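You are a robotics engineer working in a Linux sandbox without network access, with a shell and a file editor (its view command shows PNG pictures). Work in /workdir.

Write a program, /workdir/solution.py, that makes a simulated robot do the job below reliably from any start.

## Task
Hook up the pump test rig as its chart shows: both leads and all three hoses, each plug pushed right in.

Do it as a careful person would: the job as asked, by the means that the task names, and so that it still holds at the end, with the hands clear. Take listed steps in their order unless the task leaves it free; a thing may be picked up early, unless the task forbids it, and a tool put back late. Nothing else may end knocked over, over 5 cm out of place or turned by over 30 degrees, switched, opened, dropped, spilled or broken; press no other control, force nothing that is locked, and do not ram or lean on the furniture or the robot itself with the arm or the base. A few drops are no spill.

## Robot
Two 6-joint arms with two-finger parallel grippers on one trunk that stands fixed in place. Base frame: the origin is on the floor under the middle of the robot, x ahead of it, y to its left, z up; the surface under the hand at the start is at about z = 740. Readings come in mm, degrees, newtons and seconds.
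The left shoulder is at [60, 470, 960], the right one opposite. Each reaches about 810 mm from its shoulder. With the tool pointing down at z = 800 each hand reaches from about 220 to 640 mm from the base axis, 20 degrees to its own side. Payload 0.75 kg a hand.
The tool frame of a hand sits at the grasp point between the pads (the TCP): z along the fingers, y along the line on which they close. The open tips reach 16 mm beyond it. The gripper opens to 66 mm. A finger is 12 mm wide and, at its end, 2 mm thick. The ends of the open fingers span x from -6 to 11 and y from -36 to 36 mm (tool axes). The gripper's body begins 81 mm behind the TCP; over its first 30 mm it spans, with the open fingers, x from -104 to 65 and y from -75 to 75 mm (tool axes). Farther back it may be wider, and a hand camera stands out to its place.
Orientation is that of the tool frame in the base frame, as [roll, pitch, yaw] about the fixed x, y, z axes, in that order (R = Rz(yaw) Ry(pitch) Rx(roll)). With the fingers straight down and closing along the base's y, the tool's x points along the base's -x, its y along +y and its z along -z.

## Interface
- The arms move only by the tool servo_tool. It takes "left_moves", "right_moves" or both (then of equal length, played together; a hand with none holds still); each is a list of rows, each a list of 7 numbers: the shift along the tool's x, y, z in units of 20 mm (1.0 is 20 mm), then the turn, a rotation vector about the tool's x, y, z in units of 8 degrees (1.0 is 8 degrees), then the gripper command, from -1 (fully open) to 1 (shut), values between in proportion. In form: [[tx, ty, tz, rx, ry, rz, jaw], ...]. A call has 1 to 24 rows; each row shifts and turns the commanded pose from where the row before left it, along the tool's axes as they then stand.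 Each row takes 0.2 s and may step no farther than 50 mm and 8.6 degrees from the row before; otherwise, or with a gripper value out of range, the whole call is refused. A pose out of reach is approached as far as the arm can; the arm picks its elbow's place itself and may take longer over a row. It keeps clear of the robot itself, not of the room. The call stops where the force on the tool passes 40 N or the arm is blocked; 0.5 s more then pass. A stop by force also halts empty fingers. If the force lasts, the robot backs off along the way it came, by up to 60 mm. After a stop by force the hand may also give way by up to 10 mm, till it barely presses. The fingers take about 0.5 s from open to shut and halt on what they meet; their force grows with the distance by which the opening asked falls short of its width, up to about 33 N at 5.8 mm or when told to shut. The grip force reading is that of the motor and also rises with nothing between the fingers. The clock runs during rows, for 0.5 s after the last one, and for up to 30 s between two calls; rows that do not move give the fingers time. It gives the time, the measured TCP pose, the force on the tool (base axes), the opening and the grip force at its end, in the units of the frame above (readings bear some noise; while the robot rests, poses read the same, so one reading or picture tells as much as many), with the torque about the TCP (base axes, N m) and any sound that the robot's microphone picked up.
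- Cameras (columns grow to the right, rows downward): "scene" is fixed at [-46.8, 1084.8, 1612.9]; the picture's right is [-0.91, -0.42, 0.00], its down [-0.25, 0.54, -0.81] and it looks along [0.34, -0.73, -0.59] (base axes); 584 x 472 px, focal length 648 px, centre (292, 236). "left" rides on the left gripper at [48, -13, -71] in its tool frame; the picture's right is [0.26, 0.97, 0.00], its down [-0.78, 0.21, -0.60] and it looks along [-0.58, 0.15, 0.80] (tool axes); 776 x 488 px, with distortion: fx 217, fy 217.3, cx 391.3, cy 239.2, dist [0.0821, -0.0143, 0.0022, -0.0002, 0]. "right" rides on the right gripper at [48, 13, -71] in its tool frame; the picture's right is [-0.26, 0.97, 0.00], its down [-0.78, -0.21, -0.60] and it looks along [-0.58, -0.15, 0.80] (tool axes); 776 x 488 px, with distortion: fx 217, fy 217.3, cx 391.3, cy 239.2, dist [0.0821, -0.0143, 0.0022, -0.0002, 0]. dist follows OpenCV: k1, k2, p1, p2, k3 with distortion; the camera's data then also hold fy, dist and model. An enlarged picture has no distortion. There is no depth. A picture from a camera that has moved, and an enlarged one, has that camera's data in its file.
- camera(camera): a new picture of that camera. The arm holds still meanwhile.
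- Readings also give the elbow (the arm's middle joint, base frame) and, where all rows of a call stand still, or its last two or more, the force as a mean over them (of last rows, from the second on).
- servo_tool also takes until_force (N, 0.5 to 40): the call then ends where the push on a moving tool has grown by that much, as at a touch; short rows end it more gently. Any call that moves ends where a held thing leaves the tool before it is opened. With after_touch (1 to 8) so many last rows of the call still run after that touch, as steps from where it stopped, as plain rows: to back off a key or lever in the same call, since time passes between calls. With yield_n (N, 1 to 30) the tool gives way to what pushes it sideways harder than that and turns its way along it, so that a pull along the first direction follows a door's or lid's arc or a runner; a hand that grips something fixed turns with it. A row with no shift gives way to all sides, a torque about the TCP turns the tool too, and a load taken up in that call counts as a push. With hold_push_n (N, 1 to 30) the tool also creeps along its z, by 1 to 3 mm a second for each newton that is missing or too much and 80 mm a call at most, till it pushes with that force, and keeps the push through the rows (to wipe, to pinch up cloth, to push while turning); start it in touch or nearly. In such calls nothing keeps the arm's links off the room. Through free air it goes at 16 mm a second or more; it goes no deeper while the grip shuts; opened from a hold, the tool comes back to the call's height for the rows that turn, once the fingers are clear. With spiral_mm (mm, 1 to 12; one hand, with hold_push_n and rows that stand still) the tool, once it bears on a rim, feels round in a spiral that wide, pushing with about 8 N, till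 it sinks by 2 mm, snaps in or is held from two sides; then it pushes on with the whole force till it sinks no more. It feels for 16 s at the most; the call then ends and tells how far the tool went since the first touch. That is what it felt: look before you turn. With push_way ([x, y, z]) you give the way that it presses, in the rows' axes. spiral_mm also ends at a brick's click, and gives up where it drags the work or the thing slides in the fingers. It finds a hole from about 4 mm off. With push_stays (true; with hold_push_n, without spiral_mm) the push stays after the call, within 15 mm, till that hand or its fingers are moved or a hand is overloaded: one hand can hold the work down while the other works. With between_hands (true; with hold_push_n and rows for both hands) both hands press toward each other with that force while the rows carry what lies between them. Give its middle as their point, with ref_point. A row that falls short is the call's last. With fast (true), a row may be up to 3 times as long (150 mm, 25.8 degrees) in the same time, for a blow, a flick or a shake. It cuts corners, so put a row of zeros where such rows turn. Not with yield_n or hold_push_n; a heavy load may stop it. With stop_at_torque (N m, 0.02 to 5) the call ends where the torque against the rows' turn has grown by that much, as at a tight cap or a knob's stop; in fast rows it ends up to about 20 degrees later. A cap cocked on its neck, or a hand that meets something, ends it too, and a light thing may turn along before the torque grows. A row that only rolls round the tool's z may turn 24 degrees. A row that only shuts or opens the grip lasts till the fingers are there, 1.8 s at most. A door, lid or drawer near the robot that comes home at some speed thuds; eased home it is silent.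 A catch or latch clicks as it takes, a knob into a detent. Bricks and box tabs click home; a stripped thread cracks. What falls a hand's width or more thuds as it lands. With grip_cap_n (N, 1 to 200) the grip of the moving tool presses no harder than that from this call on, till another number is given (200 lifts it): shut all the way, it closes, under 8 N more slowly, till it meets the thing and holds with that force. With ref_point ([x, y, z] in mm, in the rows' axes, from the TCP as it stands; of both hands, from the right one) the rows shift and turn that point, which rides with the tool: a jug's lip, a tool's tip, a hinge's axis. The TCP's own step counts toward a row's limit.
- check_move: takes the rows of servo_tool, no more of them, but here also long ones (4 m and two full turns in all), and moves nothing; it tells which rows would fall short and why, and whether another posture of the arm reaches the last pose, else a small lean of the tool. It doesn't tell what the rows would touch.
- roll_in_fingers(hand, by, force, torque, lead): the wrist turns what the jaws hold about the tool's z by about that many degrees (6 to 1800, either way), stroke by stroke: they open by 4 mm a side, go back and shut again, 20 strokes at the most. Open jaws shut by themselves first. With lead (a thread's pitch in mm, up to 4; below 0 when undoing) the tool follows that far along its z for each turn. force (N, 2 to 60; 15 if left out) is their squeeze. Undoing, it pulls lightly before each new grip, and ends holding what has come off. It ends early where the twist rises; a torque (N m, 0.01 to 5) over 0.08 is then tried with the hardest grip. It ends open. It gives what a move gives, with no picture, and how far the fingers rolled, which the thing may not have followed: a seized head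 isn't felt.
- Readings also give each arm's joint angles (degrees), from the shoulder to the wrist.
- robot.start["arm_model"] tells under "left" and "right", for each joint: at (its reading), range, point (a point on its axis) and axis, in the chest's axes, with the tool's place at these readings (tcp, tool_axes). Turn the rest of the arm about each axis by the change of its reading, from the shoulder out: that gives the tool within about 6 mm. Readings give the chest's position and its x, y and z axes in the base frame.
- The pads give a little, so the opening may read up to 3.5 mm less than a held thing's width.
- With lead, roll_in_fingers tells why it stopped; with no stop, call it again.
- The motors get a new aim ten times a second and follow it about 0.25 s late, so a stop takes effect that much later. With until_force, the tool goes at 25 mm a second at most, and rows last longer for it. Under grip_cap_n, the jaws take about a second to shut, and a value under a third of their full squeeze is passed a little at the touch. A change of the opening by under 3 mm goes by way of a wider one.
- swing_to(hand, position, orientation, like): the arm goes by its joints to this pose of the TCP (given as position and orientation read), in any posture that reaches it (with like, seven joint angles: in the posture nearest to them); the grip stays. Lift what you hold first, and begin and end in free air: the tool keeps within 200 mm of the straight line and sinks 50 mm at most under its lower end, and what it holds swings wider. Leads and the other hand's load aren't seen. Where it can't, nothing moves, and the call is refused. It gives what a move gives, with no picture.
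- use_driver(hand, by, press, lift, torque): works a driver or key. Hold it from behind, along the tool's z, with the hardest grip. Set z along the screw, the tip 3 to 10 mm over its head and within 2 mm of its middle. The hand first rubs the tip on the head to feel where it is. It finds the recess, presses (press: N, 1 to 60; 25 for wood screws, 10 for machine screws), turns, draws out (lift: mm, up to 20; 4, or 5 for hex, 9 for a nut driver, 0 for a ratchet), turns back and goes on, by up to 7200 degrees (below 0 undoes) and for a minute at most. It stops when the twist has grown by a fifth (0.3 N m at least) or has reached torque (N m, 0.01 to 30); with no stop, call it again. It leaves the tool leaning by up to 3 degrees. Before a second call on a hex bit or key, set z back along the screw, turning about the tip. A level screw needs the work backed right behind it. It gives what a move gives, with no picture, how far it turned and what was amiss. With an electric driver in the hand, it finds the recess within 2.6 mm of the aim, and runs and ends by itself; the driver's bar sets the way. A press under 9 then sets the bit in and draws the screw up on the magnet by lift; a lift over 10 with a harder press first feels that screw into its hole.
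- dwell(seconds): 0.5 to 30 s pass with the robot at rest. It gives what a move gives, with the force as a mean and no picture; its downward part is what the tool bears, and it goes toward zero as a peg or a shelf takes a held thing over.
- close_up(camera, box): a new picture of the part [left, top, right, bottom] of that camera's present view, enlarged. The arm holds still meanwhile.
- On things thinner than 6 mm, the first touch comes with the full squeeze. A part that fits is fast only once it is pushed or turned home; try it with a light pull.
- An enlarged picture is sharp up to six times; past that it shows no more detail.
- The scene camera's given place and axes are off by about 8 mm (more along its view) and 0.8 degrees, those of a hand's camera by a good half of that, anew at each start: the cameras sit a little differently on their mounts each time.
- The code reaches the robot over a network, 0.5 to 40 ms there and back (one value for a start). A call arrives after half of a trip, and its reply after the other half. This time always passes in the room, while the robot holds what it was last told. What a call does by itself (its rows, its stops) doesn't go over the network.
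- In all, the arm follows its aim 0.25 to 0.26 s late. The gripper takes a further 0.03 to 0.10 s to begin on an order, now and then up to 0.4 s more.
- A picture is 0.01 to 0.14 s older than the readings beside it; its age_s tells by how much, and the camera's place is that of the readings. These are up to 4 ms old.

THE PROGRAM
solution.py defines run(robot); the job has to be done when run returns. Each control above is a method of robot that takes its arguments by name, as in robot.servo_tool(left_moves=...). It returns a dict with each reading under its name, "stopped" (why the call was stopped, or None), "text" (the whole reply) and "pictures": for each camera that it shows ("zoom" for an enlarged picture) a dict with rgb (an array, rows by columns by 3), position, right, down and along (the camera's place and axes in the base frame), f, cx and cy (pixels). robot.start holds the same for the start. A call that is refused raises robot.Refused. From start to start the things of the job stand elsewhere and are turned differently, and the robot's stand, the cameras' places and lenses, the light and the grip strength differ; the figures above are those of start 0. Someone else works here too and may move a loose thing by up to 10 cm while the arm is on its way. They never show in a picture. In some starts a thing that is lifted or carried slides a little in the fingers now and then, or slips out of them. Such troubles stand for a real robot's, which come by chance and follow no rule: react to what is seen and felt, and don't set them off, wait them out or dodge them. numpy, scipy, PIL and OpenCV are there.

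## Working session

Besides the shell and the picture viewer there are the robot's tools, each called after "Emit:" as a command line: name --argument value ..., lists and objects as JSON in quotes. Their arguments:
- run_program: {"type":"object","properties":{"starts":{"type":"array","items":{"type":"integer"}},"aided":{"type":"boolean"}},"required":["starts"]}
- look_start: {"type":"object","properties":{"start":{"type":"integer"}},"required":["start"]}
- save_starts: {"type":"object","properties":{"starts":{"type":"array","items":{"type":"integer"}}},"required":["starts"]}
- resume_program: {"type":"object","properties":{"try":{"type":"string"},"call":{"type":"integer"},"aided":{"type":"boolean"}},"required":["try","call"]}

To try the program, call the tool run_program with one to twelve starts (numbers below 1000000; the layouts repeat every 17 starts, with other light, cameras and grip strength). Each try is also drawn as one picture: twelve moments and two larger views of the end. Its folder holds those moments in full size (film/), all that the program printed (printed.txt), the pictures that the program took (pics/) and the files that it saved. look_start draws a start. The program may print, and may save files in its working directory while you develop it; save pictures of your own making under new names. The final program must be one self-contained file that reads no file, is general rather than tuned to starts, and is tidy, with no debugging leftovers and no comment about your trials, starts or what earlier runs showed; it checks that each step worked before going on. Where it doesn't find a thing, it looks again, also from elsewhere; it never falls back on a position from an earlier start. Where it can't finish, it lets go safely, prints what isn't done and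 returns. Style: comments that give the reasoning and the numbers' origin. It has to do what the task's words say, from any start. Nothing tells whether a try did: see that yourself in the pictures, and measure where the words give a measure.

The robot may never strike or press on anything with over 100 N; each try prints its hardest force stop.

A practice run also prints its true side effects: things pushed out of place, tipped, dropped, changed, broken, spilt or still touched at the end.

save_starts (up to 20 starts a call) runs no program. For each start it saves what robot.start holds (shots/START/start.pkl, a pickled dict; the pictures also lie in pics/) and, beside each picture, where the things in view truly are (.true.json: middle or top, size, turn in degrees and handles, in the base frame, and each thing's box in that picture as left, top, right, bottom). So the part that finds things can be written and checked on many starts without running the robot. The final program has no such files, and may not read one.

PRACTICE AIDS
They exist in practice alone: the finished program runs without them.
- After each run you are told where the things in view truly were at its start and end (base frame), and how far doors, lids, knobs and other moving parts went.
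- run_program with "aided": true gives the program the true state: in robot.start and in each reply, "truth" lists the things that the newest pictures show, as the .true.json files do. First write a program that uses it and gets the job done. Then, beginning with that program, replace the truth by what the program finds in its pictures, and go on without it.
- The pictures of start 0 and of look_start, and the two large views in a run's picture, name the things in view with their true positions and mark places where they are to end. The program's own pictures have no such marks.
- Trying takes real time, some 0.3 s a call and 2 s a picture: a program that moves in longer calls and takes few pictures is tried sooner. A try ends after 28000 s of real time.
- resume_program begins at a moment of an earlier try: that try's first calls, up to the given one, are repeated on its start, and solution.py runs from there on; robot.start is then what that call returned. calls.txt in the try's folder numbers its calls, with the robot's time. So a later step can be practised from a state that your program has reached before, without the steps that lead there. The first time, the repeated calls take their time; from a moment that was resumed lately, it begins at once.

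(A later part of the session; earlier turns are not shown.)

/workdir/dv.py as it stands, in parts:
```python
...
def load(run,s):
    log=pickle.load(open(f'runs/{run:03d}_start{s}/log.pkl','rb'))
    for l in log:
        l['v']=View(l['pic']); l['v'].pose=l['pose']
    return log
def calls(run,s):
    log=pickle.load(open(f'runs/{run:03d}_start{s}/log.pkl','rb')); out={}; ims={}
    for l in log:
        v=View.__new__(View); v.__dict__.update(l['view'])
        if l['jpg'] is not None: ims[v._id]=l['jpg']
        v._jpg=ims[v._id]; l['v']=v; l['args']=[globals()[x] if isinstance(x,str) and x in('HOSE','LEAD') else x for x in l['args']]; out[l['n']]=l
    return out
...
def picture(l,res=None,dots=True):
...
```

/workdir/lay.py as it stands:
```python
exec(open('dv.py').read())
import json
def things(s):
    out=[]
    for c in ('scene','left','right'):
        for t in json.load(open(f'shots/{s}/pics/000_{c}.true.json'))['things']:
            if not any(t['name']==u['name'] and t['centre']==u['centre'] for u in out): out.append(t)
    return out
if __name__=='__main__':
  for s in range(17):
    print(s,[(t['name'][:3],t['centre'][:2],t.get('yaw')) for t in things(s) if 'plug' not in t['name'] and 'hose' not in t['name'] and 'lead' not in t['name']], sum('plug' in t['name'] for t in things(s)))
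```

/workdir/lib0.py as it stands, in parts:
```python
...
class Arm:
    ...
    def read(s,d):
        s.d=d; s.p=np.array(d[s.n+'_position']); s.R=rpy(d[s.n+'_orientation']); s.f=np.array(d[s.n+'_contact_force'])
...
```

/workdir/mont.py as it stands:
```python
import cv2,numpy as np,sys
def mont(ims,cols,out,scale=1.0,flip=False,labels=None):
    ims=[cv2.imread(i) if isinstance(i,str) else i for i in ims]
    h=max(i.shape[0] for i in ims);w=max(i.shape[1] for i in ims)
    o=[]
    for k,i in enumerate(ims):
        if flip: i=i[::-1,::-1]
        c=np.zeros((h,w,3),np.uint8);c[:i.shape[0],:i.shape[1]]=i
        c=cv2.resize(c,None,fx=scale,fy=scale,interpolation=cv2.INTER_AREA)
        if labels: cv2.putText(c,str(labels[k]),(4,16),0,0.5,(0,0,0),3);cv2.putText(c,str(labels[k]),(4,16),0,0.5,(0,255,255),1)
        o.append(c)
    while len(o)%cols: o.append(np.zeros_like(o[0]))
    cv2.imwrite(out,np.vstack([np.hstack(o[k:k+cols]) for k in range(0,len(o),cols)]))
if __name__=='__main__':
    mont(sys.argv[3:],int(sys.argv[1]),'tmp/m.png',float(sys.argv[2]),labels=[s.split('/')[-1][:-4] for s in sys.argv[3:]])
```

```bash
cd /workdir && cat src/e_job.py; cat x_dev.py; cat dv.py sh.py t4.py; head -30 dev.py
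```

```text
# ------------------------------------------------------------------------------ one plug

def grip_plug(arm, cable, plug, pitch):
    """From above a plug, looks at it closely and grips it; returns its pose in the tool frame."""
    shape = cable.shape
    guess = plug
    plug, support = refit_plug(arm.look(apply(plug, shape.middle), 85), cable.colour, shape, plug)
    trace(' refit', round(support, 2), six_of(inv(levelled(guess)) @ plug), round(plug[2, 3], 1))
    if support < 0.5:
        cable.duds.append(inv(arm.rig) @ guess)
        raise Failed("the plug doesn't show where it was seen")
    grasp = plug @ inv(held_at(pitch))
    arm.grip(shape.width + PLAY)
    arm.travel(shift(z=22) @ grasp, step=10)
    for _ in range(3):
        arm.travel(grasp, step=8)
        off = apply(inv(plug) @ arm.pose, PAD_POINT) + [GRIP_BACK, 0, 0]
        trace(' off', off, arm.force)
        if np.abs(off).max() < 3:
            arm.grip(0)
            trace(' grip', arm.width)
            return held_at(pitch) @ shift(-off[0], 0, -off[2])
    raise Failed("the fingers don't get down beside the plug")


def check_grip(arm, shape):
    # The pads give about 1 mm; a plug gripped by its corners is 2 mm wider, with a cable more.
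    if not shape.width - 3 < arm.width < shape.width + 2:
        raise Failed(f"the fingers hold {arm.width:.1f} mm, which isn't one plug")


def line_up(arm, cable, held, mouth):
    """Shows plug and socket to the camera together; returns their poses as it sees them.

    Seen from one place, the two share the error of the hand's reading, so it cancels.
    """
    shape = cable.shape
    for _ in range(3):
        # Held a little low and toward the camera's side, the plug leaves the ring in view.
        eye = apply(inv(held), arm.mount[:3, 3])
        drop = RING_RADIUS + shape.width / 2 + STAND_OFF * (eye[2] - shape.width / 2) / eye[0]
        arm.travel(mouth @ shift(-STAND_OFF, 0.4 * eye[1], -max(0, drop)) @ inv(held), step=15)
        check_grip(arm, shape)
        before = held
        held, support = fit_held(arm.look(apply(arm.pose @ held, [-20, 0, 0]), 90),
                                 cable.colour, shape, held)
        trace(' held', round(support, 2), six_of(inv(before) @ held), arm.width)
        if support < 0.45:
            raise Failed("the plug doesn't show clearly between the fingers")
        if ease(arm, [mouth @ inv(held)]) < -3 or apply(inv(held), PAD_POINT)[0] > -10:
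            raise Failed("the plug has slid too far in the fingers")
        if np.abs(six_of(inv(before) @ held)).max() < 4:
            break
    seen, support = fit_socket(arm.look(mouth[:3, 3], 65), mouth, shape.hole_radius)
    trace(' socket', round(support, 2), six_of(inv(mouth) @ seen)[:3])
    if support < 0.35:
        raise Failed("the socket doesn't show")
    return held, seen


class Insertion:
    """Feeds a held plug's pin into a socket. Depths are those of the pin's tip, in mm."""

    def __init__(self, arm, shape, held, mouth):
        self.arm, self.mouth, self.pin = arm, mouth, held @ shift(shape.pin)
        # A joint that reverses first crosses its dead band, up to 17 mm at the hand. So the pin
        # comes in on a line along which the waist, too, keeps turning one way.
        waist = np.sin(np.radians(arm.joints(mouth @ inv(self.pin))[0]))
        self.slant = -np.copysign(max(0, 0.4 - abs(waist)), waist)

    def hand_at(self, depth):
        return (shift(y=self.slant * min(0, depth + 2)) @ self.mouth @ shift(depth)
                @ inv(self.pin))

    def joints_at(self, depth):
        return self.arm.joints(self.hand_at(depth))

    @property
    def depth(self):
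        return (inv(self.mouth) @ self.arm.pose @ self.pin)[0, 3]

    @property
    def error(self):
        """The way from the pin's tip to its line."""
        return ((self.hand_at(self.depth) - self.arm.pose) @ self.pin)[:3, 3]

    def approach(self):
        """Steers the pin into the mouth, which takes it from about 2 mm off; says if it is there."""
        arm = self.arm
        senses = np.sign(self.joints_at(-2) - self.joints_at(-20))[:3]
        arm.travel(self.hand_at(-24), self.hand_at(-11), step=4)
        for _ in range(14):
            trace('    a', np.r_[self.depth, -self.error[1:]], arm.force)
            depth, miss = self.depth, np.linalg.norm(self.error)
            if depth > 0 or (depth > -1.5 and miss > 2):
                break
            # The farther off the line for the way that is left, the shorter the step.
            ahead = np.clip(2 - 0.4 * depth - 1.2 * miss, 0.5, 2)
            step = self.joints_at(depth + ahead) - self.joints_at(depth)
            steer = 0.7 * np.linalg.solve(arm.levers(self.pin[:3, 3])[:, :3], self.error)
            step[:3] = senses * np.maximum(senses * (step[:3] + steer), 0)
            arm.creep(arm.joints(arm.aim) + step)
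        arm.slack[:3] = senses * DEAD_BAND[:3]
        return np.linalg.norm(self.error) < 2

    def push(self):
        """Pushes till the plug snaps in, and once more; says whether it snapped.

        A command that simply lay deeper would press sideways nearly as hard as forward, and jam
        the plug. So all but 2 mm of its lead is turned into a pure force along the pin.
        """
        arm = self.arm
        lead = arm.joints(arm.aim) - self.joints_at(self.depth)
        per_newton = np.degrees(self.mouth[:3, 0] @ arm.levers(self.pin[:3, 3])) / 1000 / STIFFNESS
        goal, snapped = self.depth, False
        for _ in range(20):
            goal = max(goal, self.depth) + 2
            force = 1.5 * (goal - self.depth - 2)
            # The latch takes about 13 N. A pin that stalls in the first 3 mm is on the rim.
            if force > (10 if self.depth < 3 else 25):
                break
            arm.creep(self.joints_at(self.depth + 2) + lead + force * per_newton)
            trace(f'    p {force:.0f}', np.r_[self.depth, -self.error[1:]], arm.force, arm.heard)
            if snapped:
                break
            snapped = "snap" in arm.heard
        arm.creep(self.joints_at(self.depth - 1) + lead)  # so the hand won't spring when it opens
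        return snapped


def plug_in(arm, cable, held, mouth):
    """Puts a held plug home; after a miss it draws back and looks again."""
    for _ in range(4):
        held, seen = line_up(arm, cable, held, mouth)
        insertion = Insertion(arm, cable.shape, held, seen)
        if any(insertion.approach() for _ in range(3)) and insertion.push():
            return
        trace(' MISSED')
        arm.travel(insertion.hand_at(-8), step=5)
    raise Failed("the plug doesn't snap in")


def carry(arm, goal):
    """Takes the hand off the rig, over the plugs that are in, and to its goal."""
    back = shift(x=min(0, -STAND_OFF - GRIP_BACK - apply(inv(arm.rig), arm.pose[:3, 3])[0]))
    first = (back if arm.pose[2, 3] > TABLE + 35 else shift(z=25)) @ arm.pose
    height = arm.rig[2, 3] + CARRY_HEIGHT + PAD_POINT[2]
    arm.travel(first, *(shift(z=height - pose[2, 3]) @ pose for pose in (first, goal)), goal,
               step=18)


def let_go(arm, shape):
    """Opens just enough to leave the plug without touching its neighbours, and draws off."""
    arm.grip(shape.width + PLAY)
    arm.travel(arm.pose @ shift(z=-35), step=12)
    arm.grip(OPEN)


# ------------------------------------------------------------------------------------ job

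class Cable:
    """A lead or a hose, with the sockets that the chart gives it, the left one first."""

    def __init__(self, colour, shape, *sockets):
        self.colour, self.shape, self.sockets = colour, shape, sockets
        self.seated = set()  # the sockets that have their plug
        self.plugs = []      # where its loose plugs were last seen (rig frame), left to right
        self.duds = []       # sightings that a closer look didn't bear out
        self.failures = 0

    @property
    def free(self):
        return [socket for socket in self.sockets if socket not in self.seated]

    def courses(self):
        """Roughly where it runs now."""
        if not self.free:
            return [plugged_course(self)]
        ends = self.plugs + [socket_pose(np.eye(4), socket) for socket in self.seated]
        return [straight_course(end) for end in ends]

    def next_plug(self):
        """The plug to take next and its socket; left goes to left, so the U isn't twisted."""
        def cost(pair):
            plug, socket = pair
            course = straight_course(socket_pose(np.eye(4), socket))
            return (abs(plug[1, 3] - SOCKETS[socket]) / 150
                    + sum(crowding(course, other) for other in self.plugs if other is not plug))

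        pairs = sorted(zip(itertools.cycle(self.plugs), self.free), key=cost)
        return pairs[self.failures % len(pairs)]


# Places on the table (rig frame) to look at, the likeliest row first; each view spans 200 mm.
SPOTS = np.array([(x, y) for x in (-125, -60, -240) for y in (200, 30, -140, -310)]
                 + [(-125, -450)], float)


class Job:
    def __init__(self, robot):
        self.arms = [Arm(robot, "right"), Arm(robot, "left")]
        self.active = None
        self.cables = [Cable("red", LEAD, "TIMER IN", "SUPPLY OUT"),
                       Cable("black", LEAD, "TIMER OUT", "PUMP POWER"),
                       Cable("blue", HOSE, "PUMP IN", "TANK FEED"),
                       Cable("yellow", HOSE, "PUMP OUT", "GAUGE IN"),
                       Cable("green", HOSE, "TANK RETURN", "GAUGE OUT")]

    def go(self, arm, goal):
        """Takes an empty hand up, across as low as the rig allows, and down to its goal."""
        if self.active not in (None, arm):
            self.park(self.active)
        self.active = arm
        for height in np.arange(TABLE + 130, 1000, 25):
            start, end = (shift(z=max(0, height - pose[2, 3])) @ pose for pose in (arm.pose, goal))
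            if arm.rig is None or all(clearance(arm.rig, pose) > 15
                                      for pose in arm.path(start, end, 25)):
                break
        arm.travel(start, end, goal)

    def park(self, arm):
        """Takes an arm back to its own side, out of the other's way."""
        self.go(arm, hand_pose([250, 440 * arm.side, 1010], 15))
        self.active = None

    def bring_camera(self, spot, pitches):
        """Shows a spot (rig frame) to a hand's camera and returns that arm, or None."""
        options = [(rank + 1.5 * (arm is not self.active), arm,
                    view_pose(apply(arm.rig, spot), pitch))
                   for arm in self.arms for rank, pitch in enumerate(pitches)]
        for _, arm, pose in sorted(options, key=lambda option: option[0]):
            if ease(arm, [pose]) > 5:
                self.go(arm, pose)
                return arm
        return None

    def survey(self, arm):
        """Finds the rig with one arm, and by that the errors of its camera and its joints."""
        side = arm.side
        for y, pitch in ((150, 50), (300, 35), (50, 60)):
            self.go(arm, hand_pose([420, side * y, 1050], pitch))
            if arm.find_mount():
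                break
        good = 0
        for x, y, pitch, yaw in ((400, 40, 45, 0), (410, 260, 35, -20), (380, 150, 55, 0),
                                 (360, 0, 35, 0), (380, 330, 45, -30), (330, 120, 30, -10)):
            self.go(arm, hand_pose([x, side * y, 950], pitch, side * yaw))
            good += arm.sight_rig() >= 5
            if good == 2:
                break
        if arm.rig is None:
            raise Failed("the rig's sockets were not found")
        # Two more looks from close by, at the two ends of this arm's part of the rig.
        x, y = arm.rig[:2, 3]
        far_end, pitch = (200, 15) if side > 0 else (-380, 30)
        for pose in (hand_pose([x - 90, y + far_end, 860], pitch),
                     hand_pose([x - 90, side * 30, 850], 45)):
            self.go(arm, pose)
            arm.sight_rig()
        trace(arm.name, six_of(arm.rig), arm.offsets, [len(s[1]) for s in arm.sightings])

    def search(self, cables, spots):
        """Looks over the table, spot by spot, till it has the loose plugs of these cables."""
        found = {cable: [] for cable in cables}
        for x, y in spots:
            arm = self.bring_camera([x, y, 8 - SOCKET_HEIGHT], (0, 10, 20, 30))
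            if arm is None:
                continue
            view = arm.look()
            for cable in cables:
                for support, plug in find_plugs(view, cable.colour, cable.shape, arm.rig):
                    # Of two equally clear sightings, the nearer one is the more exact.
                    worth = support - np.linalg.norm((plug - view.pose)[:3, 3]) / 2000
                    plug = inv(arm.rig) @ plug
                    worth -= 0.15 * sum(np.linalg.norm((plug - dud)[:3, 3]) < 15
                                        for dud in cable.duds)
                    found[cable].append((worth, plug))
                found[cable] = distinct(found[cable], cable.shape, 22)[:len(cable.free)]
            if all(sum(worth > 0.6 for worth, _ in found[cable]) == len(cable.free)
                   for cable in cables):
                break
        for cable in cables:
            cable.plugs = sorted((plug for _, plug in found[cable]), key=lambda plug: -plug[1, 3])
            trace(cable.colour, [(round(w, 2), p[:3, 3].round(), round(heading(p))) for w, p in found[cable]])

    def move(self, cable, plug, socket):
        """Takes a plug (rig frame) to its socket, or else to where the other arm can."""
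        courses = [course for other in self.cables if other is not cable
                   for course in other.courses()]
        way = plan(self.arms, plug, socket, courses)
        trace('==', cable.colour, socket, round(way.score, 1), way.arm.name, way.pitch, way.roll, '' if way.spot is None else ('RELAY', six_of(way.spot)))
        if way.score == -np.inf:
            raise Failed("no arm reaches the plug")
        arm, tool = way.arm, inv(held_at(way.pitch))
        self.go(arm, shift(z=LOOK_HEIGHT) @ levelled(arm.rig @ plug) @ tool)
        try:
            held = grip_plug(arm, cable, arm.rig @ plug, way.pitch)
            check_grip(arm, cable.shape)
            grasp = arm.pose
            cable.plugs = [other for other in cable.plugs if other is not plug]
            if way.spot is not None:
                cable.plugs.append(way.spot)
                carry(arm, shift(z=3) @ arm.rig @ way.spot @ tool)
                return
            try:
                mouth = socket_pose(arm.rig, socket, way.roll)
                carry(arm, shift(z=CARRY_HEIGHT) @ mouth @ shift(-STAND_OFF) @ inv(held))
                plug_in(arm, cable, held, mouth)
                cable.seated.add(socket)
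            except Failed:
                cable.plugs.append(plug)
                if arm.width > 3:  # still held, so it is laid back rather than dropped
                    carry(arm, shift(z=2) @ grasp)
                raise
        finally:
            let_go(arm, cable.shape)

    def connect(self, cable):
        """Plugs in both ends of a cable; after two failures it leaves the rest for later."""
        allowed = cable.failures + 2
        for _ in range(6):
            if not cable.free or cable.failures == allowed:
                break
            try:
                # A plug is looked for afresh each time: its cable or someone may have moved it.
                near = np.mean([plug[:2, 3] - [15, 0] for plug in cable.plugs]
                               or [[-120, SOCKETS[cable.free[0]]]], 0)
                self.search([cable], [near] + sorted(SPOTS, key=lambda at: np.hypot(*(at - near))))
                if not cable.plugs:
                    raise Failed("no loose plug was found")
                self.move(cable, *cable.next_plug())
            except Failed as why:
                print(f"FAILED {cable.colour}: {why}")
                cable.failures += 1

    def inspect(self, cable, socket):
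        """Looks whether a plug is still right in, since later cables may have tugged at it."""
        for pitches in ((30, 40, 20), (45, 55, 15)):
            arm = self.bring_camera([-15, SOCKETS[socket], 0], pitches)
            if arm is not None:
                mouth = socket_pose(arm.rig, socket)
                gap = fit_seated(arm.look(apply(mouth, [-15, 0, 0]), 65), cable.colour,
                                 cable.shape, mouth)
                trace('inspect', socket, gap)
                if gap is not None:
                    return
        print(f"FAILED {socket}: its plug is out")
        cable.seated.remove(socket)

    def work(self):
        for arm in self.arms:
            self.park(arm)
        for arm in self.arms:
            self.survey(arm)
        self.search(self.cables, SPOTS[:4])
        for _ in range(4):
            for cable in best_order([cable for cable in self.cables if cable.free]):
                self.connect(cable)
            if not any(cable.free for cable in self.cables):
                owners = {socket: cable for cable in self.cables for socket in cable.sockets}
                for socket in SOCKETS:
                    self.inspect(owners[socket], socket)
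            if not any(cable.free for cable in self.cables):
                break
        self.park(self.active)
import sys,pickle,os,traceback
DEV=dict(n=0,log=[],calls=0,moves=[])
trace=print
def dev_setup(robot):
    np.set_printoptions(precision=1, suppress=True, linewidth=200, legacy='1.25')
    g=globals()
    def wrap(name):
        f=g[name]
        def w(view,*a,**k):
            r=f(view,*a,**k); DEV['n']+=1
            if not hasattr(view,'_id'): view._id=DEV['n']; jpg=cv2.imencode('.png',view.rgb.astype(np.uint8))[1]
            else: jpg=None
            if name!='find_plugs' or jpg is not None: print(f"[{DEV['n']} t={DEV.get('t',0):.0f} c={DEV['calls']}]",end='')
            DEV['log'].append(dict(fn=name,n=DEV['n'],jpg=jpg,view={k:v for k,v in view.__dict__.items() if k not in('rgb','grey')},args=[('HOSE' if x is HOSE else 'LEAD' if x is LEAD else x) for x in a],res=r))
            return r
        g[name]=w
    for n in ('find_plugs','refit_plug','fit_held','fit_socket','fit_seated'):
        if n in g: wrap(n)
    send=Arm.send
    def logged(a,aims):
        try: send(a,aims)
        finally: DEV['moves'].append(dict(c=DEV['calls'],name=a.name,aim=a.joints(a.aim),read=a.joints(a.read),force=a.force,torque=a.reply[a.name+'_ft_torque'],n=len(aims),width=a.width,heard=a.reply.get('heard'),stopped=a.reply['stopped']))
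    Arm.send=logged
class Spy:
    def __init__(s,r): s.r=r; s.start=r.start; s.Refused=r.Refused
    def __getattr__(s,n):
        f=getattr(s.r,n)
        def w(**k):
            r=f(**k); DEV['calls']+=1; DEV['t']=r.get('time',DEV.get('t',0))
            if r.get('stopped'): print('STOPPED',DEV['calls'],r['stopped'])
            if r.get('heard') and r['heard']!='snap': print('HEARD',DEV['calls'],r['heard'])
            if 'truth' in r: DEV['truth']=r['truth']
            return r
        return w
def run(robot):
    dev_setup(robot); out=sys.stdout; sys.stdout=open('log.txt','w')
    try:
        job=Job(Spy(robot)); globals().get('experiment',Job.work)(job)
    except Exception: traceback.print_exc(file=sys.stdout); print(traceback.format_exc()[-600:],file=out)
    finally:
        pickle.dump(DEV['log'],open('log.pkl','wb')); pickle.dump(DEV['moves'],open('moves.pkl','wb')); sys.stdout.close(); sys.stdout=out
    txt=open('log.txt').read()
    print('free',[s for c in job.cables for s in c.free],'missed',txt.count('MISSED'),'relay',txt.count('RELAY'),'stops',txt.count('STOPPED'),'heard',[l.split(None,2)[2] for l in txt.splitlines() if l.startswith('HEARD')],'calls',DEV['calls'],[l[l.index('FAILED')+7:][:70] for l in txt.splitlines() if 'FAILED' in l])
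exec(open('dev.py').read())
import glob
for f in sorted(glob.glob('src/[a-z]_*.py')): exec(compile(open(f).read(),f,'exec'))
def load(run,s):
    log=pickle.load(open(f'runs/{run:03d}_start{s}/log.pkl','rb'))
    for l in log:
        l['v']=View(l['pic']); l['v'].pose=l['pose']
    return log
def calls(run,s):
    log=pickle.load(open(f'runs/{run:03d}_start{s}/log.pkl','rb')); out={}; ims={}
    for l in log:
        v=View.__new__(View); v.__dict__.update(l['view'])
        if l['jpg'] is not None: ims[v._id]=l['jpg']
        v._jpg=ims[v._id]; l['v']=v; l['args']=[globals()[x] if isinstance(x,str) and x in('HOSE','LEAD') else x for x in l['args']]; out[l['n']]=l
    return out
def view_of(l):
    v=l['v']
    if not hasattr(v,'rgb'): v.rgb=cv2.imdecode(v._jpg,1).astype(np.float32); v.grey=v.rgb.mean(2)
    return v
def picture(l,res=None,dots=True):
    v=view_of(l); res=l['res'] if res is None else res; im=draw(v,np.eye(4),np.zeros((0,3)))
    if not dots: return im
    if l['fn']=='find_plugs':
        for sup,P in res: im=draw(v,inv(v.pose)@P,l['args'][1].marks(v,inv(v.pose)@P)[0][::3],im)
    elif l['fn']=='fit_socket':
        r=np.c_[np.zeros(24),circle(24)]; im=draw(v,inv(v.pose)@res[0],np.vstack([11*r,l['args'][1]*r]),im,r=1.5)
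    else:
        P=inv(v.pose)@(v.tool@res[0] if l['fn']=='fit_held' else res[0]); im=draw(v,P,l['args'][1].marks(v,P)[0][::2],im,r=1.5)
    return im
def show(run,s,ns,cols=3,scale=.6):
    C=calls(run,s); mont([picture(C[n]) for n in ns],cols,'tmp/m.png',scale,flip=True,labels=[f"{n} {C[n]['fn']}" for n in ns])
exec(open('dv.py').read())
show(int(sys.argv[1]),int(sys.argv[2]),[int(x) for x in sys.argv[3:]])
exec(open('dv.py').read())
import time
np.set_printoptions(precision=1)
C=calls(int(sys.argv[1]),int(sys.argv[2]))
for n,l in C.items():
    if l['fn'] in sys.argv[3:]:
        t=time.time(); r=globals()[l['fn']](view_of(l),*l['args']); g=l['args'][-1]
        print(n,l['fn'],l['args'][0],'old %.2f'%l['res'][1],six_of(inv(g)@l['res'][0]),'new %.2f'%r[1],six_of(inv(g)@r[0]),'%.1f'%r[0][2,3],'%.1fs'%(time.time()-t))
import numpy as np, cv2, pickle, glob, itertools, sys
from scipy.spatial.transform import Rotation
from mont import mont
np.set_printoptions(precision=2, suppress=True, linewidth=200)
def pose_of(read,h): return frame(Rotation.from_euler('xyz',read[h+'_orientation'],degrees=True).as_matrix(),read[h+'_position'])
def draw(view,pose,pts,im=None,col=(0,255,255),gamma=0.7,r=1):
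    if im is None: im=(255*(view.rgb[...,::-1]/255.)**gamma).astype(np.uint8).copy()
    for u in view.pixels(apply(pose,pts)):
        if abs(u).max()<3000: cv2.circle(im,(int(u[0]*16),int(u[1]*16)),int(16*r),col,-1,cv2.LINE_AA,4)
    return im
def gn(f,x,it=15,step=0.02):
    x=np.array(x,float); lam=1e-3; r=f(x)
    for _ in range(it):
        r,J=slopes(f,x,step); H=J.T@J
        for _ in range(8):
            d=-np.linalg.solve(H+lam*np.diag(np.diag(H)+1e-6),J.T@r); r2=f(x+d)
            if r2@r2<r@r: x=x+d; lam/=4; break
            lam*=5
    return x
def rob(r,s): return np.sign(r)*s*np.sqrt(np.log1p((r/s)**2))
trace=lambda *a: None
```

View /workdir/start0/pics/000_scene.png

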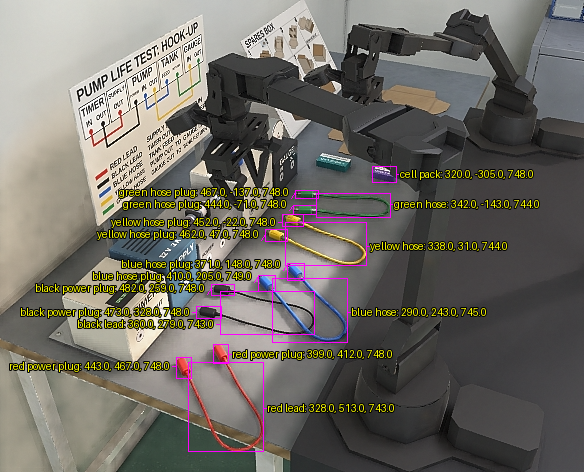

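```bash
cd /workdir && sed -i '1s/^import numpy/import collections, numpy/' dev.py && cat runs/015_start12/log.txt | grep -v "^    [ap]" | cut -c1-220
```

```text
right [512.9 134.1 790.9   0.    0.    0.6] [-0.   0.   0.2  1.1  2.  -3.1] [7, 9, 3, 5]
left [530.6 136.5 790.9   0.    0.    0.7] [-0.   0.8 -0.8  2.7  0.6  3. ] [9, 10, 3, 8]
[1 t=50 c=25][6 t=54 c=27][11 t=58 c=29][16 t=70 c=32]red [(0.88, array([-117.,   58.,  -45.]), -2), (0.88, array([-114.,  127.,  -45.]), -2)]
black [(0.87, array([-47.,  63., -45.]), -14), (0.85, array([-31., 131., -44.]), -15)]
blue [(0.86, array([ -93., -116.,  -45.]), 4), (0.86, array([-98., -46., -44.]), 4)]
yellow [(0.87, array([ -35., -300.,  -45.]), 12), (0.87, array([ -50., -230.,  -44.]), 13)]
green [(0.86, array([ -43., -412.,  -44.]), -32), (0.84, array([ -80., -473.,  -45.]), -32)]
[21 t=81 c=35]black [(0.88, array([-48.,  63., -45.]), -14), (0.88, array([-31., 131., -45.]), -15)]
== black TIMER OUT -0.7 left 40 0 
FAILED black: a move was refused: row 2 steps farther than a row can; nothing moved
[22 t=89 c=37]black [(0.88, array([-48.,  63., -45.]), -14), (0.87, array([-31., 131., -44.]), -14)]
== black PUMP POWER 4.6 left 45 0 
[23 t=94 c=39] refit 0.82 [-1.4 -0.8  3.  -0.  -0.4 -0. ] 749.1
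 off [-0.3  0.7 -0.3] [-1.1  2.7  2.4]
 grip 14.8
[24 t=104 c=46] held 1.0 [ 1.5 -0.  -1.4 -0.   1.2  0. ] 14.8
[25 t=104 c=47] socket 0.98 [1.3 1.1 0.7]
[26 t=130 c=68]black [(0.88, array([-27., 136., -43.]), -9)]
== black TIMER OUT 1.8 left 40 0 
[27 t=135 c=70] refit 0.94 [ 1.4 -0.2  0.7 -0.  -0.3 -0.4] 748.3
 off [-0.6  1.3 -1. ] [-2.6  1.3  1.9]
 grip 14.8
[28 t=147 c=77] held 1.0 [-0.5 -0.  -0.1  0.  -0.3  0. ] 14.8
[29 t=147 c=78] socket 0.69 [1.  0.3 1.7]
FAILED red: a move was refused: row 11 steps farther than a row can; nothing moved
FAILED red: a move was refused: row 11 steps farther than a row can; nothing moved
[30 t=176 c=103]blue [(0.85, array([-98., -46., -45.]), 3), (0.84, array([ -94., -116.,  -44.]), 4)]
== blue PUMP IN 11.0 left 35 0 
[31 t=179 c=105] refit 1.0 [ 1.7 -0.3  1.2  0.   0.7  0.2] 747.5
 off [-0.6  1.1 -0.7] [-0.5  3.5  0.9]
 grip 15.8
[32 t=190 c=112] held 0.88 [-1.3 -0.1  0.1  0.   0.5 -0. ] 15.8
[33 t=190 c=113] socket 1.0 [1.5 1.4 0.1]
[34 t=216 c=137]blue [(0.88, array([ -91., -127.,  -44.]), -12)]
== blue TANK FEED 9.8 right 30 0 
[35 t=227 c=140] refit 1.0 [ 0.5 -1.   2.4  0.   2.6 -0.2] 749.1
 off [-0.3  4.2  4.1] [-0.3  0.8  0.9]
 off [ 0.4 -0.1 -1.2] [-0.2  0.5  1.9]
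 grip 17.3
[36 t=238 c=148] held 0.79 [ 0.1  0.   0.8 -0.  -0.4 -0.5] 17.3
[37 t=238 c=149] socket 0.5 [ 0.7 -1.   0.6]
[38 t=266 c=175]yellow [(0.86, array([ -36., -300.,  -44.]), 13), (0.85, array([ -50., -232.,  -44.]), 12)]
== yellow GAUGE IN 6.2 right 40 0 
[39 t=270 c=177] refit 1.0 [ 0.3  0.1  1.2  0.   1.1 -0.5] 747.8
 off [-0.3 -0.3  0.6] [-1.3 -1.9  2.1]
 grip 15.6
[40 t=281 c=184] held 0.71 [-0.6 -0.2  0.1  0.   0.2 -0.6] 15.6
[41 t=281 c=185] socket 0.84 [ 1.  -0.5  0.3]
FAILED yellow: a move was refused: row 10 steps farther than a row can; nothing moved
FAILED yellow: a move was refused: row 10 steps farther than a row can; nothing moved
[42 t=308 c=210]green [(0.88, array([ -81., -474.,  -44.]), -32), (0.88, array([ -43., -416.,  -43.]), -30)]
== green TANK RETURN 11.2 right 35 0 
[43 t=313 c=212] refit 0.54 [-0.9  1.3  4.7 -0.2  4.   5.2] 752.4
 off [-0.2 -0.   0.5] [-2.7 -1.8  2.1]
 grip 17.3
[44 t=324 c=219] held 0.77 [ 0.6  0.3 -3.5 -0.   8.1  0.7] 17.2
[45 t=326 c=221] held 0.78 [ 0.2  0.3 -0.   0.  -0.1  0.4] 17.2
[46 t=326 c=222] socket 0.5 [0.6 0.2 1. ]
[47 t=362 c=254]green [(0.88, array([ -79., -476.,  -44.]), -39)]
== green GAUGE OUT 7.7 right 40 -10 
[48 t=367 c=256] refit 1.0 [-0.3 -0.9  1.6  0.   1.9 -0.1] 748.9
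 off [-0.5  0.2  0.1] [-1.4 -0.9  1.5]
 grip 15.8
[49 t=379 c=263] held 0.7 [-0.1 -0.   1.2 -0.  -0.3 -0.3] 15.8
[50 t=379 c=264] socket 0.95 [ 0.8 -0.9  0.4]
[51 t=410 c=289]red [(0.88, array([-117.,   57.,  -45.]), -2), (0.88, array([-114.,  128.,  -45.]), 2)]
== red SUPPLY OUT 11.1 left 35 0 
[52 t=414 c=291] refit 1.0 [ 0.8  0.   2.1 -0.   0.1 -0.1] 748.5
 off [ 0.  -2.   0.6] [0.1 0.6 1.3]
 grip 14.8
[53 t=424 c=298] held 0.85 [-0.9  0.2 -0.5 -0.   1.   0.3] 14.7
[54 t=424 c=299] socket 0.49 [0.2 1.1 0.4]
[55 t=448 c=321]red [(0.88, array([-114.,  126.,  -43.]), -6)]
== red TIMER IN 5.7 left 35 10 
[56 t=453 c=323] refit 1.0 [ 0.7 -0.2  1.6  0.   0.4 -0.3] 749.2
 off [ 1.  -0.2 -0.2] [-1.6  1.8  2.9]
 grip 16.0
[57 t=465 c=330] held 0.93 [-0.  -0.2 -0.2 -0.   0.   0. ] 16.0
[58 t=465 c=331] socket 0.72 [0.9 0.6 0.5]
[59 t=493 c=352]yellow [(0.86, array([ -50., -231.,  -44.]), 14)]
== yellow PUMP OUT 8.3 right 35 10 
[60 t=497 c=354] refit 1.0 [ 0.6 -0.4  1.3  0.   1.4 -0.3] 748.1
 off [-1.1  5.8  2.5] [-0.6  0.8  1.3]
 off [-0.9  1.3 -0.4] [-2.1 -0.5  2.8]
 grip 15.9
[61 t=508 c=362] held 0.7 [ 0.4  0.2 -0.   0.  -0.2  0.4] 15.9
[62 t=508 c=363] socket 0.88 [ 1.6 -1.2  0.6]
[63 t=541 c=389][64 t=541 c=389]inspect TIMER IN 0.0
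[65 t=544 c=391][66 t=544 c=391]inspect TIMER OUT 0.0
[67 t=547 c=393][68 t=547 c=393]inspect SUPPLY OUT 0.0
[69 t=550 c=395][70 t=550 c=395]inspect PUMP POWER 0.0
[71 t=553 c=397][72 t=553 c=397]inspect PUMP IN 0.0
[73 t=556 c=399][74 t=556 c=399]inspect PUMP OUT 0.0
[75 t=566 c=402][76 t=566 c=402]inspect TANK FEED 0.0
[77 t=570 c=404][78 t=570 c=404]inspect TANK RETURN 0.0
[79 t=573 c=406][80 t=573 c=406]inspect GAUGE IN 0.0
[81 t=576 c=408][82 t=576 c=408]inspect GAUGE OUT 0.0
```

```bash
cd /workdir && cat runs/015_start1/log.txt | grep -v "^    [ap]" | cut -c1-220; ls runs/015_start1; cat runs/015_start1/printed.txt | head -50
```

```text
right [569.5 181.2 790.    0.    0.    0.3] [-0.   0.2  0.1  0.1  0.8 -5.9] [8, 9, 4, 7]
left [569.6 172.7 792.6   0.    0.   -0.5] [ 0.  -0.3  0.4 -1.7  0.6 -2.6] [10, 10, 2, 9]
[1 t=50 c=25][6 t=55 c=27][11 t=60 c=29][16 t=72 c=32]red [(0.88, array([-100.,  202.,  -44.]), -18), (0.87, array([-78., 269., -44.]), -19)]
black [(0.87, array([-89.,  64., -45.]), 33), (0.87, array([-128.,  123.,  -45.]), 33)]
blue [(0.86, array([-39., -92., -43.]), 14), (0.85, array([-53., -24., -44.]), 12)]
yellow [(0.88, array([-142., -283.,  -44.]), -15), (0.87, array([-122., -215.,  -45.]), -15)]
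green [(0.87, array([-106., -344.,  -44.]), -3), (0.86, array([-110., -414.,  -44.]), -3)]
[21 t=84 c=35]blue [(0.88, array([-53., -24., -44.]), 13), (0.87, array([-38., -93., -44.]), 12)]
== blue PUMP IN 11.2 left 35 0 
[22 t=87 c=37] refit 1.0 [-0.9 -0.9 -0.7 -0.   0.7 -0.5] 748.1
 off [ 0.4 -0.3  0.4] [-2.7  1.7  2. ]
 grip 15.9
[23 t=97 c=44] held 0.82 [-0.8  0.   1.2 -0.   0.4  0.4] 15.9
[24 t=97 c=45] socket 0.98 [ 0.9  0.9 -0.2]
[25 t=123 c=70]blue [(0.88, array([-38., -93., -44.]), 13)]
== blue TANK FEED 4.5 left 40 -20 
[26 t=126 c=72] refit 1.0 [-0.4 -0.4 -0.8  0.   0.5 -0.3] 747.8
 off [ 0.3 -1.1  0.5] [-3.1  3.6  3.2]
 grip 15.5
[27 t=137 c=79] held 0.86 [-1.   0.   1.4  0.  -0.   0.4] 15.5
[28 t=137 c=80] socket 0.5 [0.6 0.5 0. ]
[29 t=164 c=104]black [(0.87, array([-128.,  122.,  -45.]), 33), (0.87, array([-89.,  64., -45.]), 33)]
== black TIMER OUT 9.4 left 30 10 
[30 t=169 c=106] refit 0.96 [-0.8 -0.3  0.2 -0.  -0.4 -0.3] 748.1
 off [1.5 2.6 0.3] [-4.7  2.9  4.5]
 grip 14.7
[31 t=180 c=113] held 1.0 [-0.1 -0.1  1.1 -0.  -2.6 -0.2] 14.7
[32 t=180 c=114] socket 0.92 [ 1.7 -0.   0.4]
[33 t=204 c=134]black [(0.88, array([-79.,  45., -44.]), -17)]
== black PUMP POWER 5.1 left 20 0 
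[34 t=208 c=136] refit 1.0 [-0.3 -0.4  0.7 -0.  -1.1 -0.1] 748.8
 off [ 0.3 -0.7  0.3] [-0.5 -0.4  1.8]
 grip 15.0
[35 t=218 c=143] held 1.0 [-0.1  0.1  3.3  0.   0.2 -0.2] 15.0
[36 t=218 c=144] socket 0.99 [1.1 0.7 0.3]
[37 t=241 c=165]red [(0.88, array([-100.,  202.,  -44.]), -18), (0.87, array([-78., 268., -44.]), -18)]
== red TIMER IN 1.0 left 20 0 
[38 t=244 c=167] refit 1.0 [-0.3 -0.9  0.8  0.   0.1  0.2] 748.9
 off [1.4 0.2 1.7] [0.7 0.5 0.6]
 grip 14.8
[39 t=255 c=174] held 0.81 [-0.1  0.1  1.9  0.  -3.9  0.2] 14.8
[40 t=255 c=175] socket 0.78 [1.3 0.7 0.7]
[41 t=277 c=195]red [(0.88, array([-101.,  198.,  -43.]), -11)]
== red SUPPLY OUT 4.8 left 10 0 ('RELAY', array([-90. ,  59. , -43.3,   0. ,   0. ,   0. ]))
[42 t=285 c=197] refit 1.0 [ 0.5  0.1 -0.1  0.  -0.4  0.1] 749.7
 off [ 0.2 -0.6 -0.2] [0.  0.1 0.9]
 grip 16.3
[43 t=301 c=207]red [(0.88, array([-88.,  57., -44.]), -28)]
== red SUPPLY OUT 4.6 left 20 0 
[44 t=305 c=209] refit 1.0 [-0.2 -0.6  0.1 -0.   1.   0.2] 748.4
 off [-0.7 -0.1 -0.8] [-0.6  1.2  2.5]
 grip 15.1
[45 t=316 c=216] held 0.78 [-0.1 -0.3  1.4 -0.  -0.4 -0.7] 15.1
[46 t=316 c=217] socket 0.64 [0.9 1.  0.6]
[47 t=344 c=239]green [(0.87, array([-107., -343.,  -44.]), -3), (0.87, array([-111., -414.,  -44.]), -3)]
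== green GAUGE OUT 8.7 right 40 0 
[48 t=348 c=241] refit 1.0 [-0.3  1.3 -0.1  0.   1.4 -0. ] 746.0
 off [0.  0.4 0.8] [-2.2 -1.6  2.5]
 grip 15.8
[49 t=359 c=248] held 0.8 [-1.  -0.1  1.4  0.  -0.3  0.1] 15.8
[50 t=359 c=249] socket 0.96 [ 0.7 -1.  -0.1]
[51 t=387 c=275]green [(0.88, array([-105., -329.,  -44.]), 21)]
== green TANK RETURN 5.9 right 25 0 
[52 t=391 c=277] refit 1.0 [ 1.6  0.2  0.9 -0.   0.4 -0.1] 747.4
 off [-0.5  0.3 -0.1] [-1.9 -2.4  1.6]
 grip 17.0
[53 t=402 c=284] held 0.8 [-0.7 -0.1  1.2 -0.   0.4  0.1] 17.0
[54 t=402 c=285] socket 0.53 [ 1.2 -0.3  0.9]
[55 t=428 c=310]yellow [(0.87, array([-123., -215.,  -44.]), -15), (0.7, array([-141., -283.,  -44.]), -15)]
== yellow GAUGE IN 9.3 right 40 0 
[56 t=432 c=312] refit 0.91 [-0.8  1.1  0.2  0.   1.8 -0.3] 746.7
 off [ 3.4 -0.   5.3] [-4.1 -3.9  7.8]
 off [3.2 0.5 4.9] [-2.5 -2.3 12.2]
 off [2.9 0.6 4.8] [-3.3 -2.4 15.6]
FAILED yellow: the fingers don't get down beside the plug
[57 t=446 c=322]yellow [(0.87, array([-141., -279.,  -44.]), -12), (0.87, array([-123., -215.,  -44.]), -15)]
== yellow PUMP OUT 11.2 left 35 0 
[58 t=457 c=326] refit 1.0 [-0.3  0.  -0.7 -0.   1.6  0.1] 747.9
 off [1.3 0.5 0.1] [-2.5  5.1  1.5]
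 grip 16.1
[59 t=468 c=333] held 0.86 [-0.5 -0.   1.1  0.  -0.8  0.1] 16.1
[60 t=468 c=334] socket 0.96 [1.2 0.9 0. ]
[61 t=502 c=360]yellow [(0.63, array([-142., -286.,  -43.]), -46)]
== yellow GAUGE IN 9.0 right 40 0 
[62 t=507 c=362] refit 0.93 [ 2.4  0.3 -0.7 -0.   1.4  1. ] 746.0
 off [1.2 1.7 7.2] [-4.2 -6.6 10.9]
 off [1.9 1.8 3.9] [-0.3 -1.4 11.2]
 off [2.4 2.1 2.6] [ 1.9 -0.7 11.2]
 grip 15.8
[63 t=520 c=371] held 0.8 [-0.4  0.2  2.5 -0.   0.3  1. ] 15.7
[64 t=520 c=372] socket 0.3 [0.7 0.3 0.5]
FAILED yellow: the socket doesn't show
[65 t=533 c=378]yellow [(0.87, array([-138., -288.,  -44.]), -47)]
== yellow GAUGE IN 8.4 right 40 0 
[66 t=538 c=380] refit 1.0 [-1.3  0.1  0.2  0.   2.6 -0.3] 746.7
 off [-0.5  0.3  0.4] [-3.  -4.7  1.8]
 grip 15.6
[67 t=550 c=387] held 0.86 [ 0.5 -0.2  1.5 -0.  -1.2 -0.5] 15.6
[68 t=550 c=388] socket 0.84 [0.9 0.  0.4]
[69 t=583 c=414][70 t=583 c=414]inspect TIMER IN 0.0
[71 t=586 c=416][72 t=586 c=416]inspect TIMER OUT 0.0
[73 t=589 c=418][74 t=589 c=418]inspect SUPPLY OUT 0.0
[75 t=592 c=420][76 t=592 c=420]inspect PUMP POWER 0.0
[77 t=595 c=422][78 t=595 c=422]inspect PUMP IN 0.0
[79 t=598 c=424][80 t=598 c=424]inspect PUMP OUT 0.0
[81 t=601 c=426][82 t=601 c=426]inspect TANK FEED 0.0
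[83 t=612 c=429][84 t=612 c=429]inspect TANK RETURN 0.0
[85 t=616 c=431][86 t=616 c=431]inspect GAUGE IN 0.0
[87 t=618 c=433][88 t=618 c=433]inspect GAUGE OUT 0.0
calls.txt
film
film.png
log.pkl
log.txt
moves.pkl
pics
printed.txt
solution.py
free [] missed 0 relay 1 stops 0 heard [] calls 434 ["yellow: the fingers don't get down beside the plug", "yellow: the socket doesn't show"]
```

```bash
cd /workdir && ls shots | tr '\n' ' '; cat > t5.py <<'EOF'
exec(open('dv.py').read())
np.set_printoptions(precision=1)
M=pickle.load(open('runs/015_start12/moves.pkl','rb'))
for m in M:
    if 30<m['c']<40 or 96<m['c']<104 or 204<m['c']<212: print(m['c'],m['name'],m['aim'],m['read'],m['n'],m['stopped'])
EOF
python3 t5.py; sed -n 30,40p runs/015_start12/calls.txt | cut -c1-200; cat lay2.py
```

```text
0 1 10 11 12 13 14 15 16 2 3 4 5 6 7 8 9 31 right [40.  35.6 72.2 -1.5 71.3 43. ] [39.5 34.8 72.7 -1.1 71.2 42.5] 15 None
33 right [ 13.  -31.5 124.6  -5.   69.7  17. ] [ 11.7 -32.3 125.2  -3.5  69.1  15.5] 15 None
34 left [-28.7  42.   61.8  -2.7  76.5 -31.6] [-28.4  41.7  62.6  -2.8  76.4 -31.1] 16 None
35 left [-28.7  42.   61.8  -2.7  76.5 -31.6] [-28.4  41.7  62.6  -2.8  76.4 -31.1] 18 None
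36 left [-28.7  41.2  60.9  -2.4  76.3 -31.9] [-28.4  41.8  60.8  -2.8  76.8 -31.6] 3 None
38 left [ -41.5   38.4  111.   115.6   22.  -143.9] [ -42.    38.   110.2  113.9   21.8 -142.4] 16 None
97 left [ -24.    36.5  106.6   93.9   16.5 -120.1] [ -25.8   36.8  108.5   92.4   15.7 -120.2] 2 None
98 left [ -25.4   36.9  108.5   94.2   16.  -121. ] [ -25.8   36.8  108.5   91.8   15.9 -119.1] 2 None
99 left [ -25.4   36.9  108.5   94.2   16.  -121. ] [ -25.8   36.8  108.5   92.    15.9 -119.1] 3 None
100 left [ -27.6   29.1  113.4   85.    17.1 -112.8] [ -27.5   30.1  112.6   84.2   17.  -112.3] 3 None
101 left [ -27.6   29.1  113.4   85.    17.1 -112.8] [ -27.5   29.9  112.9   84.3   17.1 -112.1] 3 None
101 left [ -27.6   29.1  113.4   85.    17.1 -112.8] [ -27.5   29.9  112.9   84.3   17.1 -112.1] 12 None
101 left [ -27.6   29.1  113.4   85.    17.1 -112.8] [ -27.5   29.9  112.9   84.3   17.1 -112.1] 12 None
102 left [-46.9  60.1  28.8  -2.7  90.7 -50.2] [-47.2  60.1  29.1  -2.4  90.9 -50.4] 15 None
205 right [ 39.   42.7  97.8 -77.7  22.4 109.3] [ 39.4  42.2  98.1 -77.4  22.3 110. ] 2 None
206 right [ 39.   42.7  97.8 -77.7  22.4 109.3] [ 39.4  42.2  98.  -77.1  22.5 109.5] 3 None
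207 right [ 41.6  35.6 102.6 -73.   24.5 105.9] [ 41.2  36.3 101.8 -71.6  24.2 104.9] 3 None
208 right [ 41.6  35.6 102.6 -73.   24.5 105.9] [ 41.2  36.1 102.1 -71.9  24.  104.9] 3 None
208 right [ 41.6  35.6 102.6 -73.   24.5 105.9] [ 41.2  36.1 102.1 -71.9  24.  104.9] 11 None
208 right [ 41.6  35.6 102.6 -73.   24.5 105.9] [ 41.2  36.1 102.1 -71.9  24.  104.9] 11 None
209 right [21.5 30.3 80.3 -1.4 66.9 24.8] [21.6 29.9 81.4 -0.9 66.3 24.7] 12 None
211 right [ 40.6  39.7  99.8 -55.6  40.2 115.3] [ 41.   39.   99.6 -55.2  40.  115.2] 14 None
30 66.6 s servo_tool
31 70.2 s servo_tool
32 70.2 s camera
33 76.9 s servo_tool
34 80.7 s servo_tool
35 80.7 s camera
36 88.6 s servo_tool
37 88.6 s camera
38 93.5 s servo_tool
39 93.6 s close_up
40 96.0 s servo_tool
exec(open('lay.py').read().split("if __name__")[0])
for s in range(17):
    st=pickle.load(open(f'shots/{s}/start.pkl','rb')); v=View(st['pictures']['scene'])
    P=[t for t in things(s) if 'plug' in t['name']]
    print(s,' '.join(f"{t['name'][:3]}({t['centre'][0]:.0f},{t['centre'][1]:.0f},{(t['yaw']+90+180)%360-180:.0f})" for t in sorted(P,key=lambda t:-t['centre'][1])))
```

```bash
cd /workdir && cat mont.py; cat > t6.py <<'EOF'
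exec(open('dv.py').read())
C=calls(int(sys.argv[1]),int(sys.argv[2]))
ns=[n for n,l in C.items() if l['fn']=='refit_plug' and n+1 in C and C[n+1]['fn']=='fit_seated']
mont([picture(C[n],dots=False) for n in ns],4,'tmp/m.png',.5,flip=True,labels=[str(n) for n in ns])
EOF
OMP_NUM_THREADS=1 python3 t6.py 15 1
```

```text
import cv2,numpy as np,sys
def mont(ims,cols,out,scale=1.0,flip=False,labels=None):
    ims=[cv2.imread(i) if isinstance(i,str) else i for i in ims]
    h=max(i.shape[0] for i in ims);w=max(i.shape[1] for i in ims)
    o=[]
    for k,i in enumerate(ims):
        if flip: i=i[::-1,::-1]
        c=np.zeros((h,w,3),np.uint8);c[:i.shape[0],:i.shape[1]]=i
        c=cv2.resize(c,None,fx=scale,fy=scale,interpolation=cv2.INTER_AREA)
        if labels: cv2.putText(c,str(labels[k]),(4,16),0,0.5,(0,0,0),3);cv2.putText(c,str(labels[k]),(4,16),0,0.5,(0,255,255),1)
        o.append(c)
    while len(o)%cols: o.append(np.zeros_like(o[0]))
    cv2.imwrite(out,np.vstack([np.hstack(o[k:k+cols]) for k in range(0,len(o),cols)]))
if __name__=='__main__':
    mont(sys.argv[3:],int(sys.argv[1]),'tmp/m.png',float(sys.argv[2]),labels=[s.split('/')[-1][:-4] for s in sys.argv[3:]])
```

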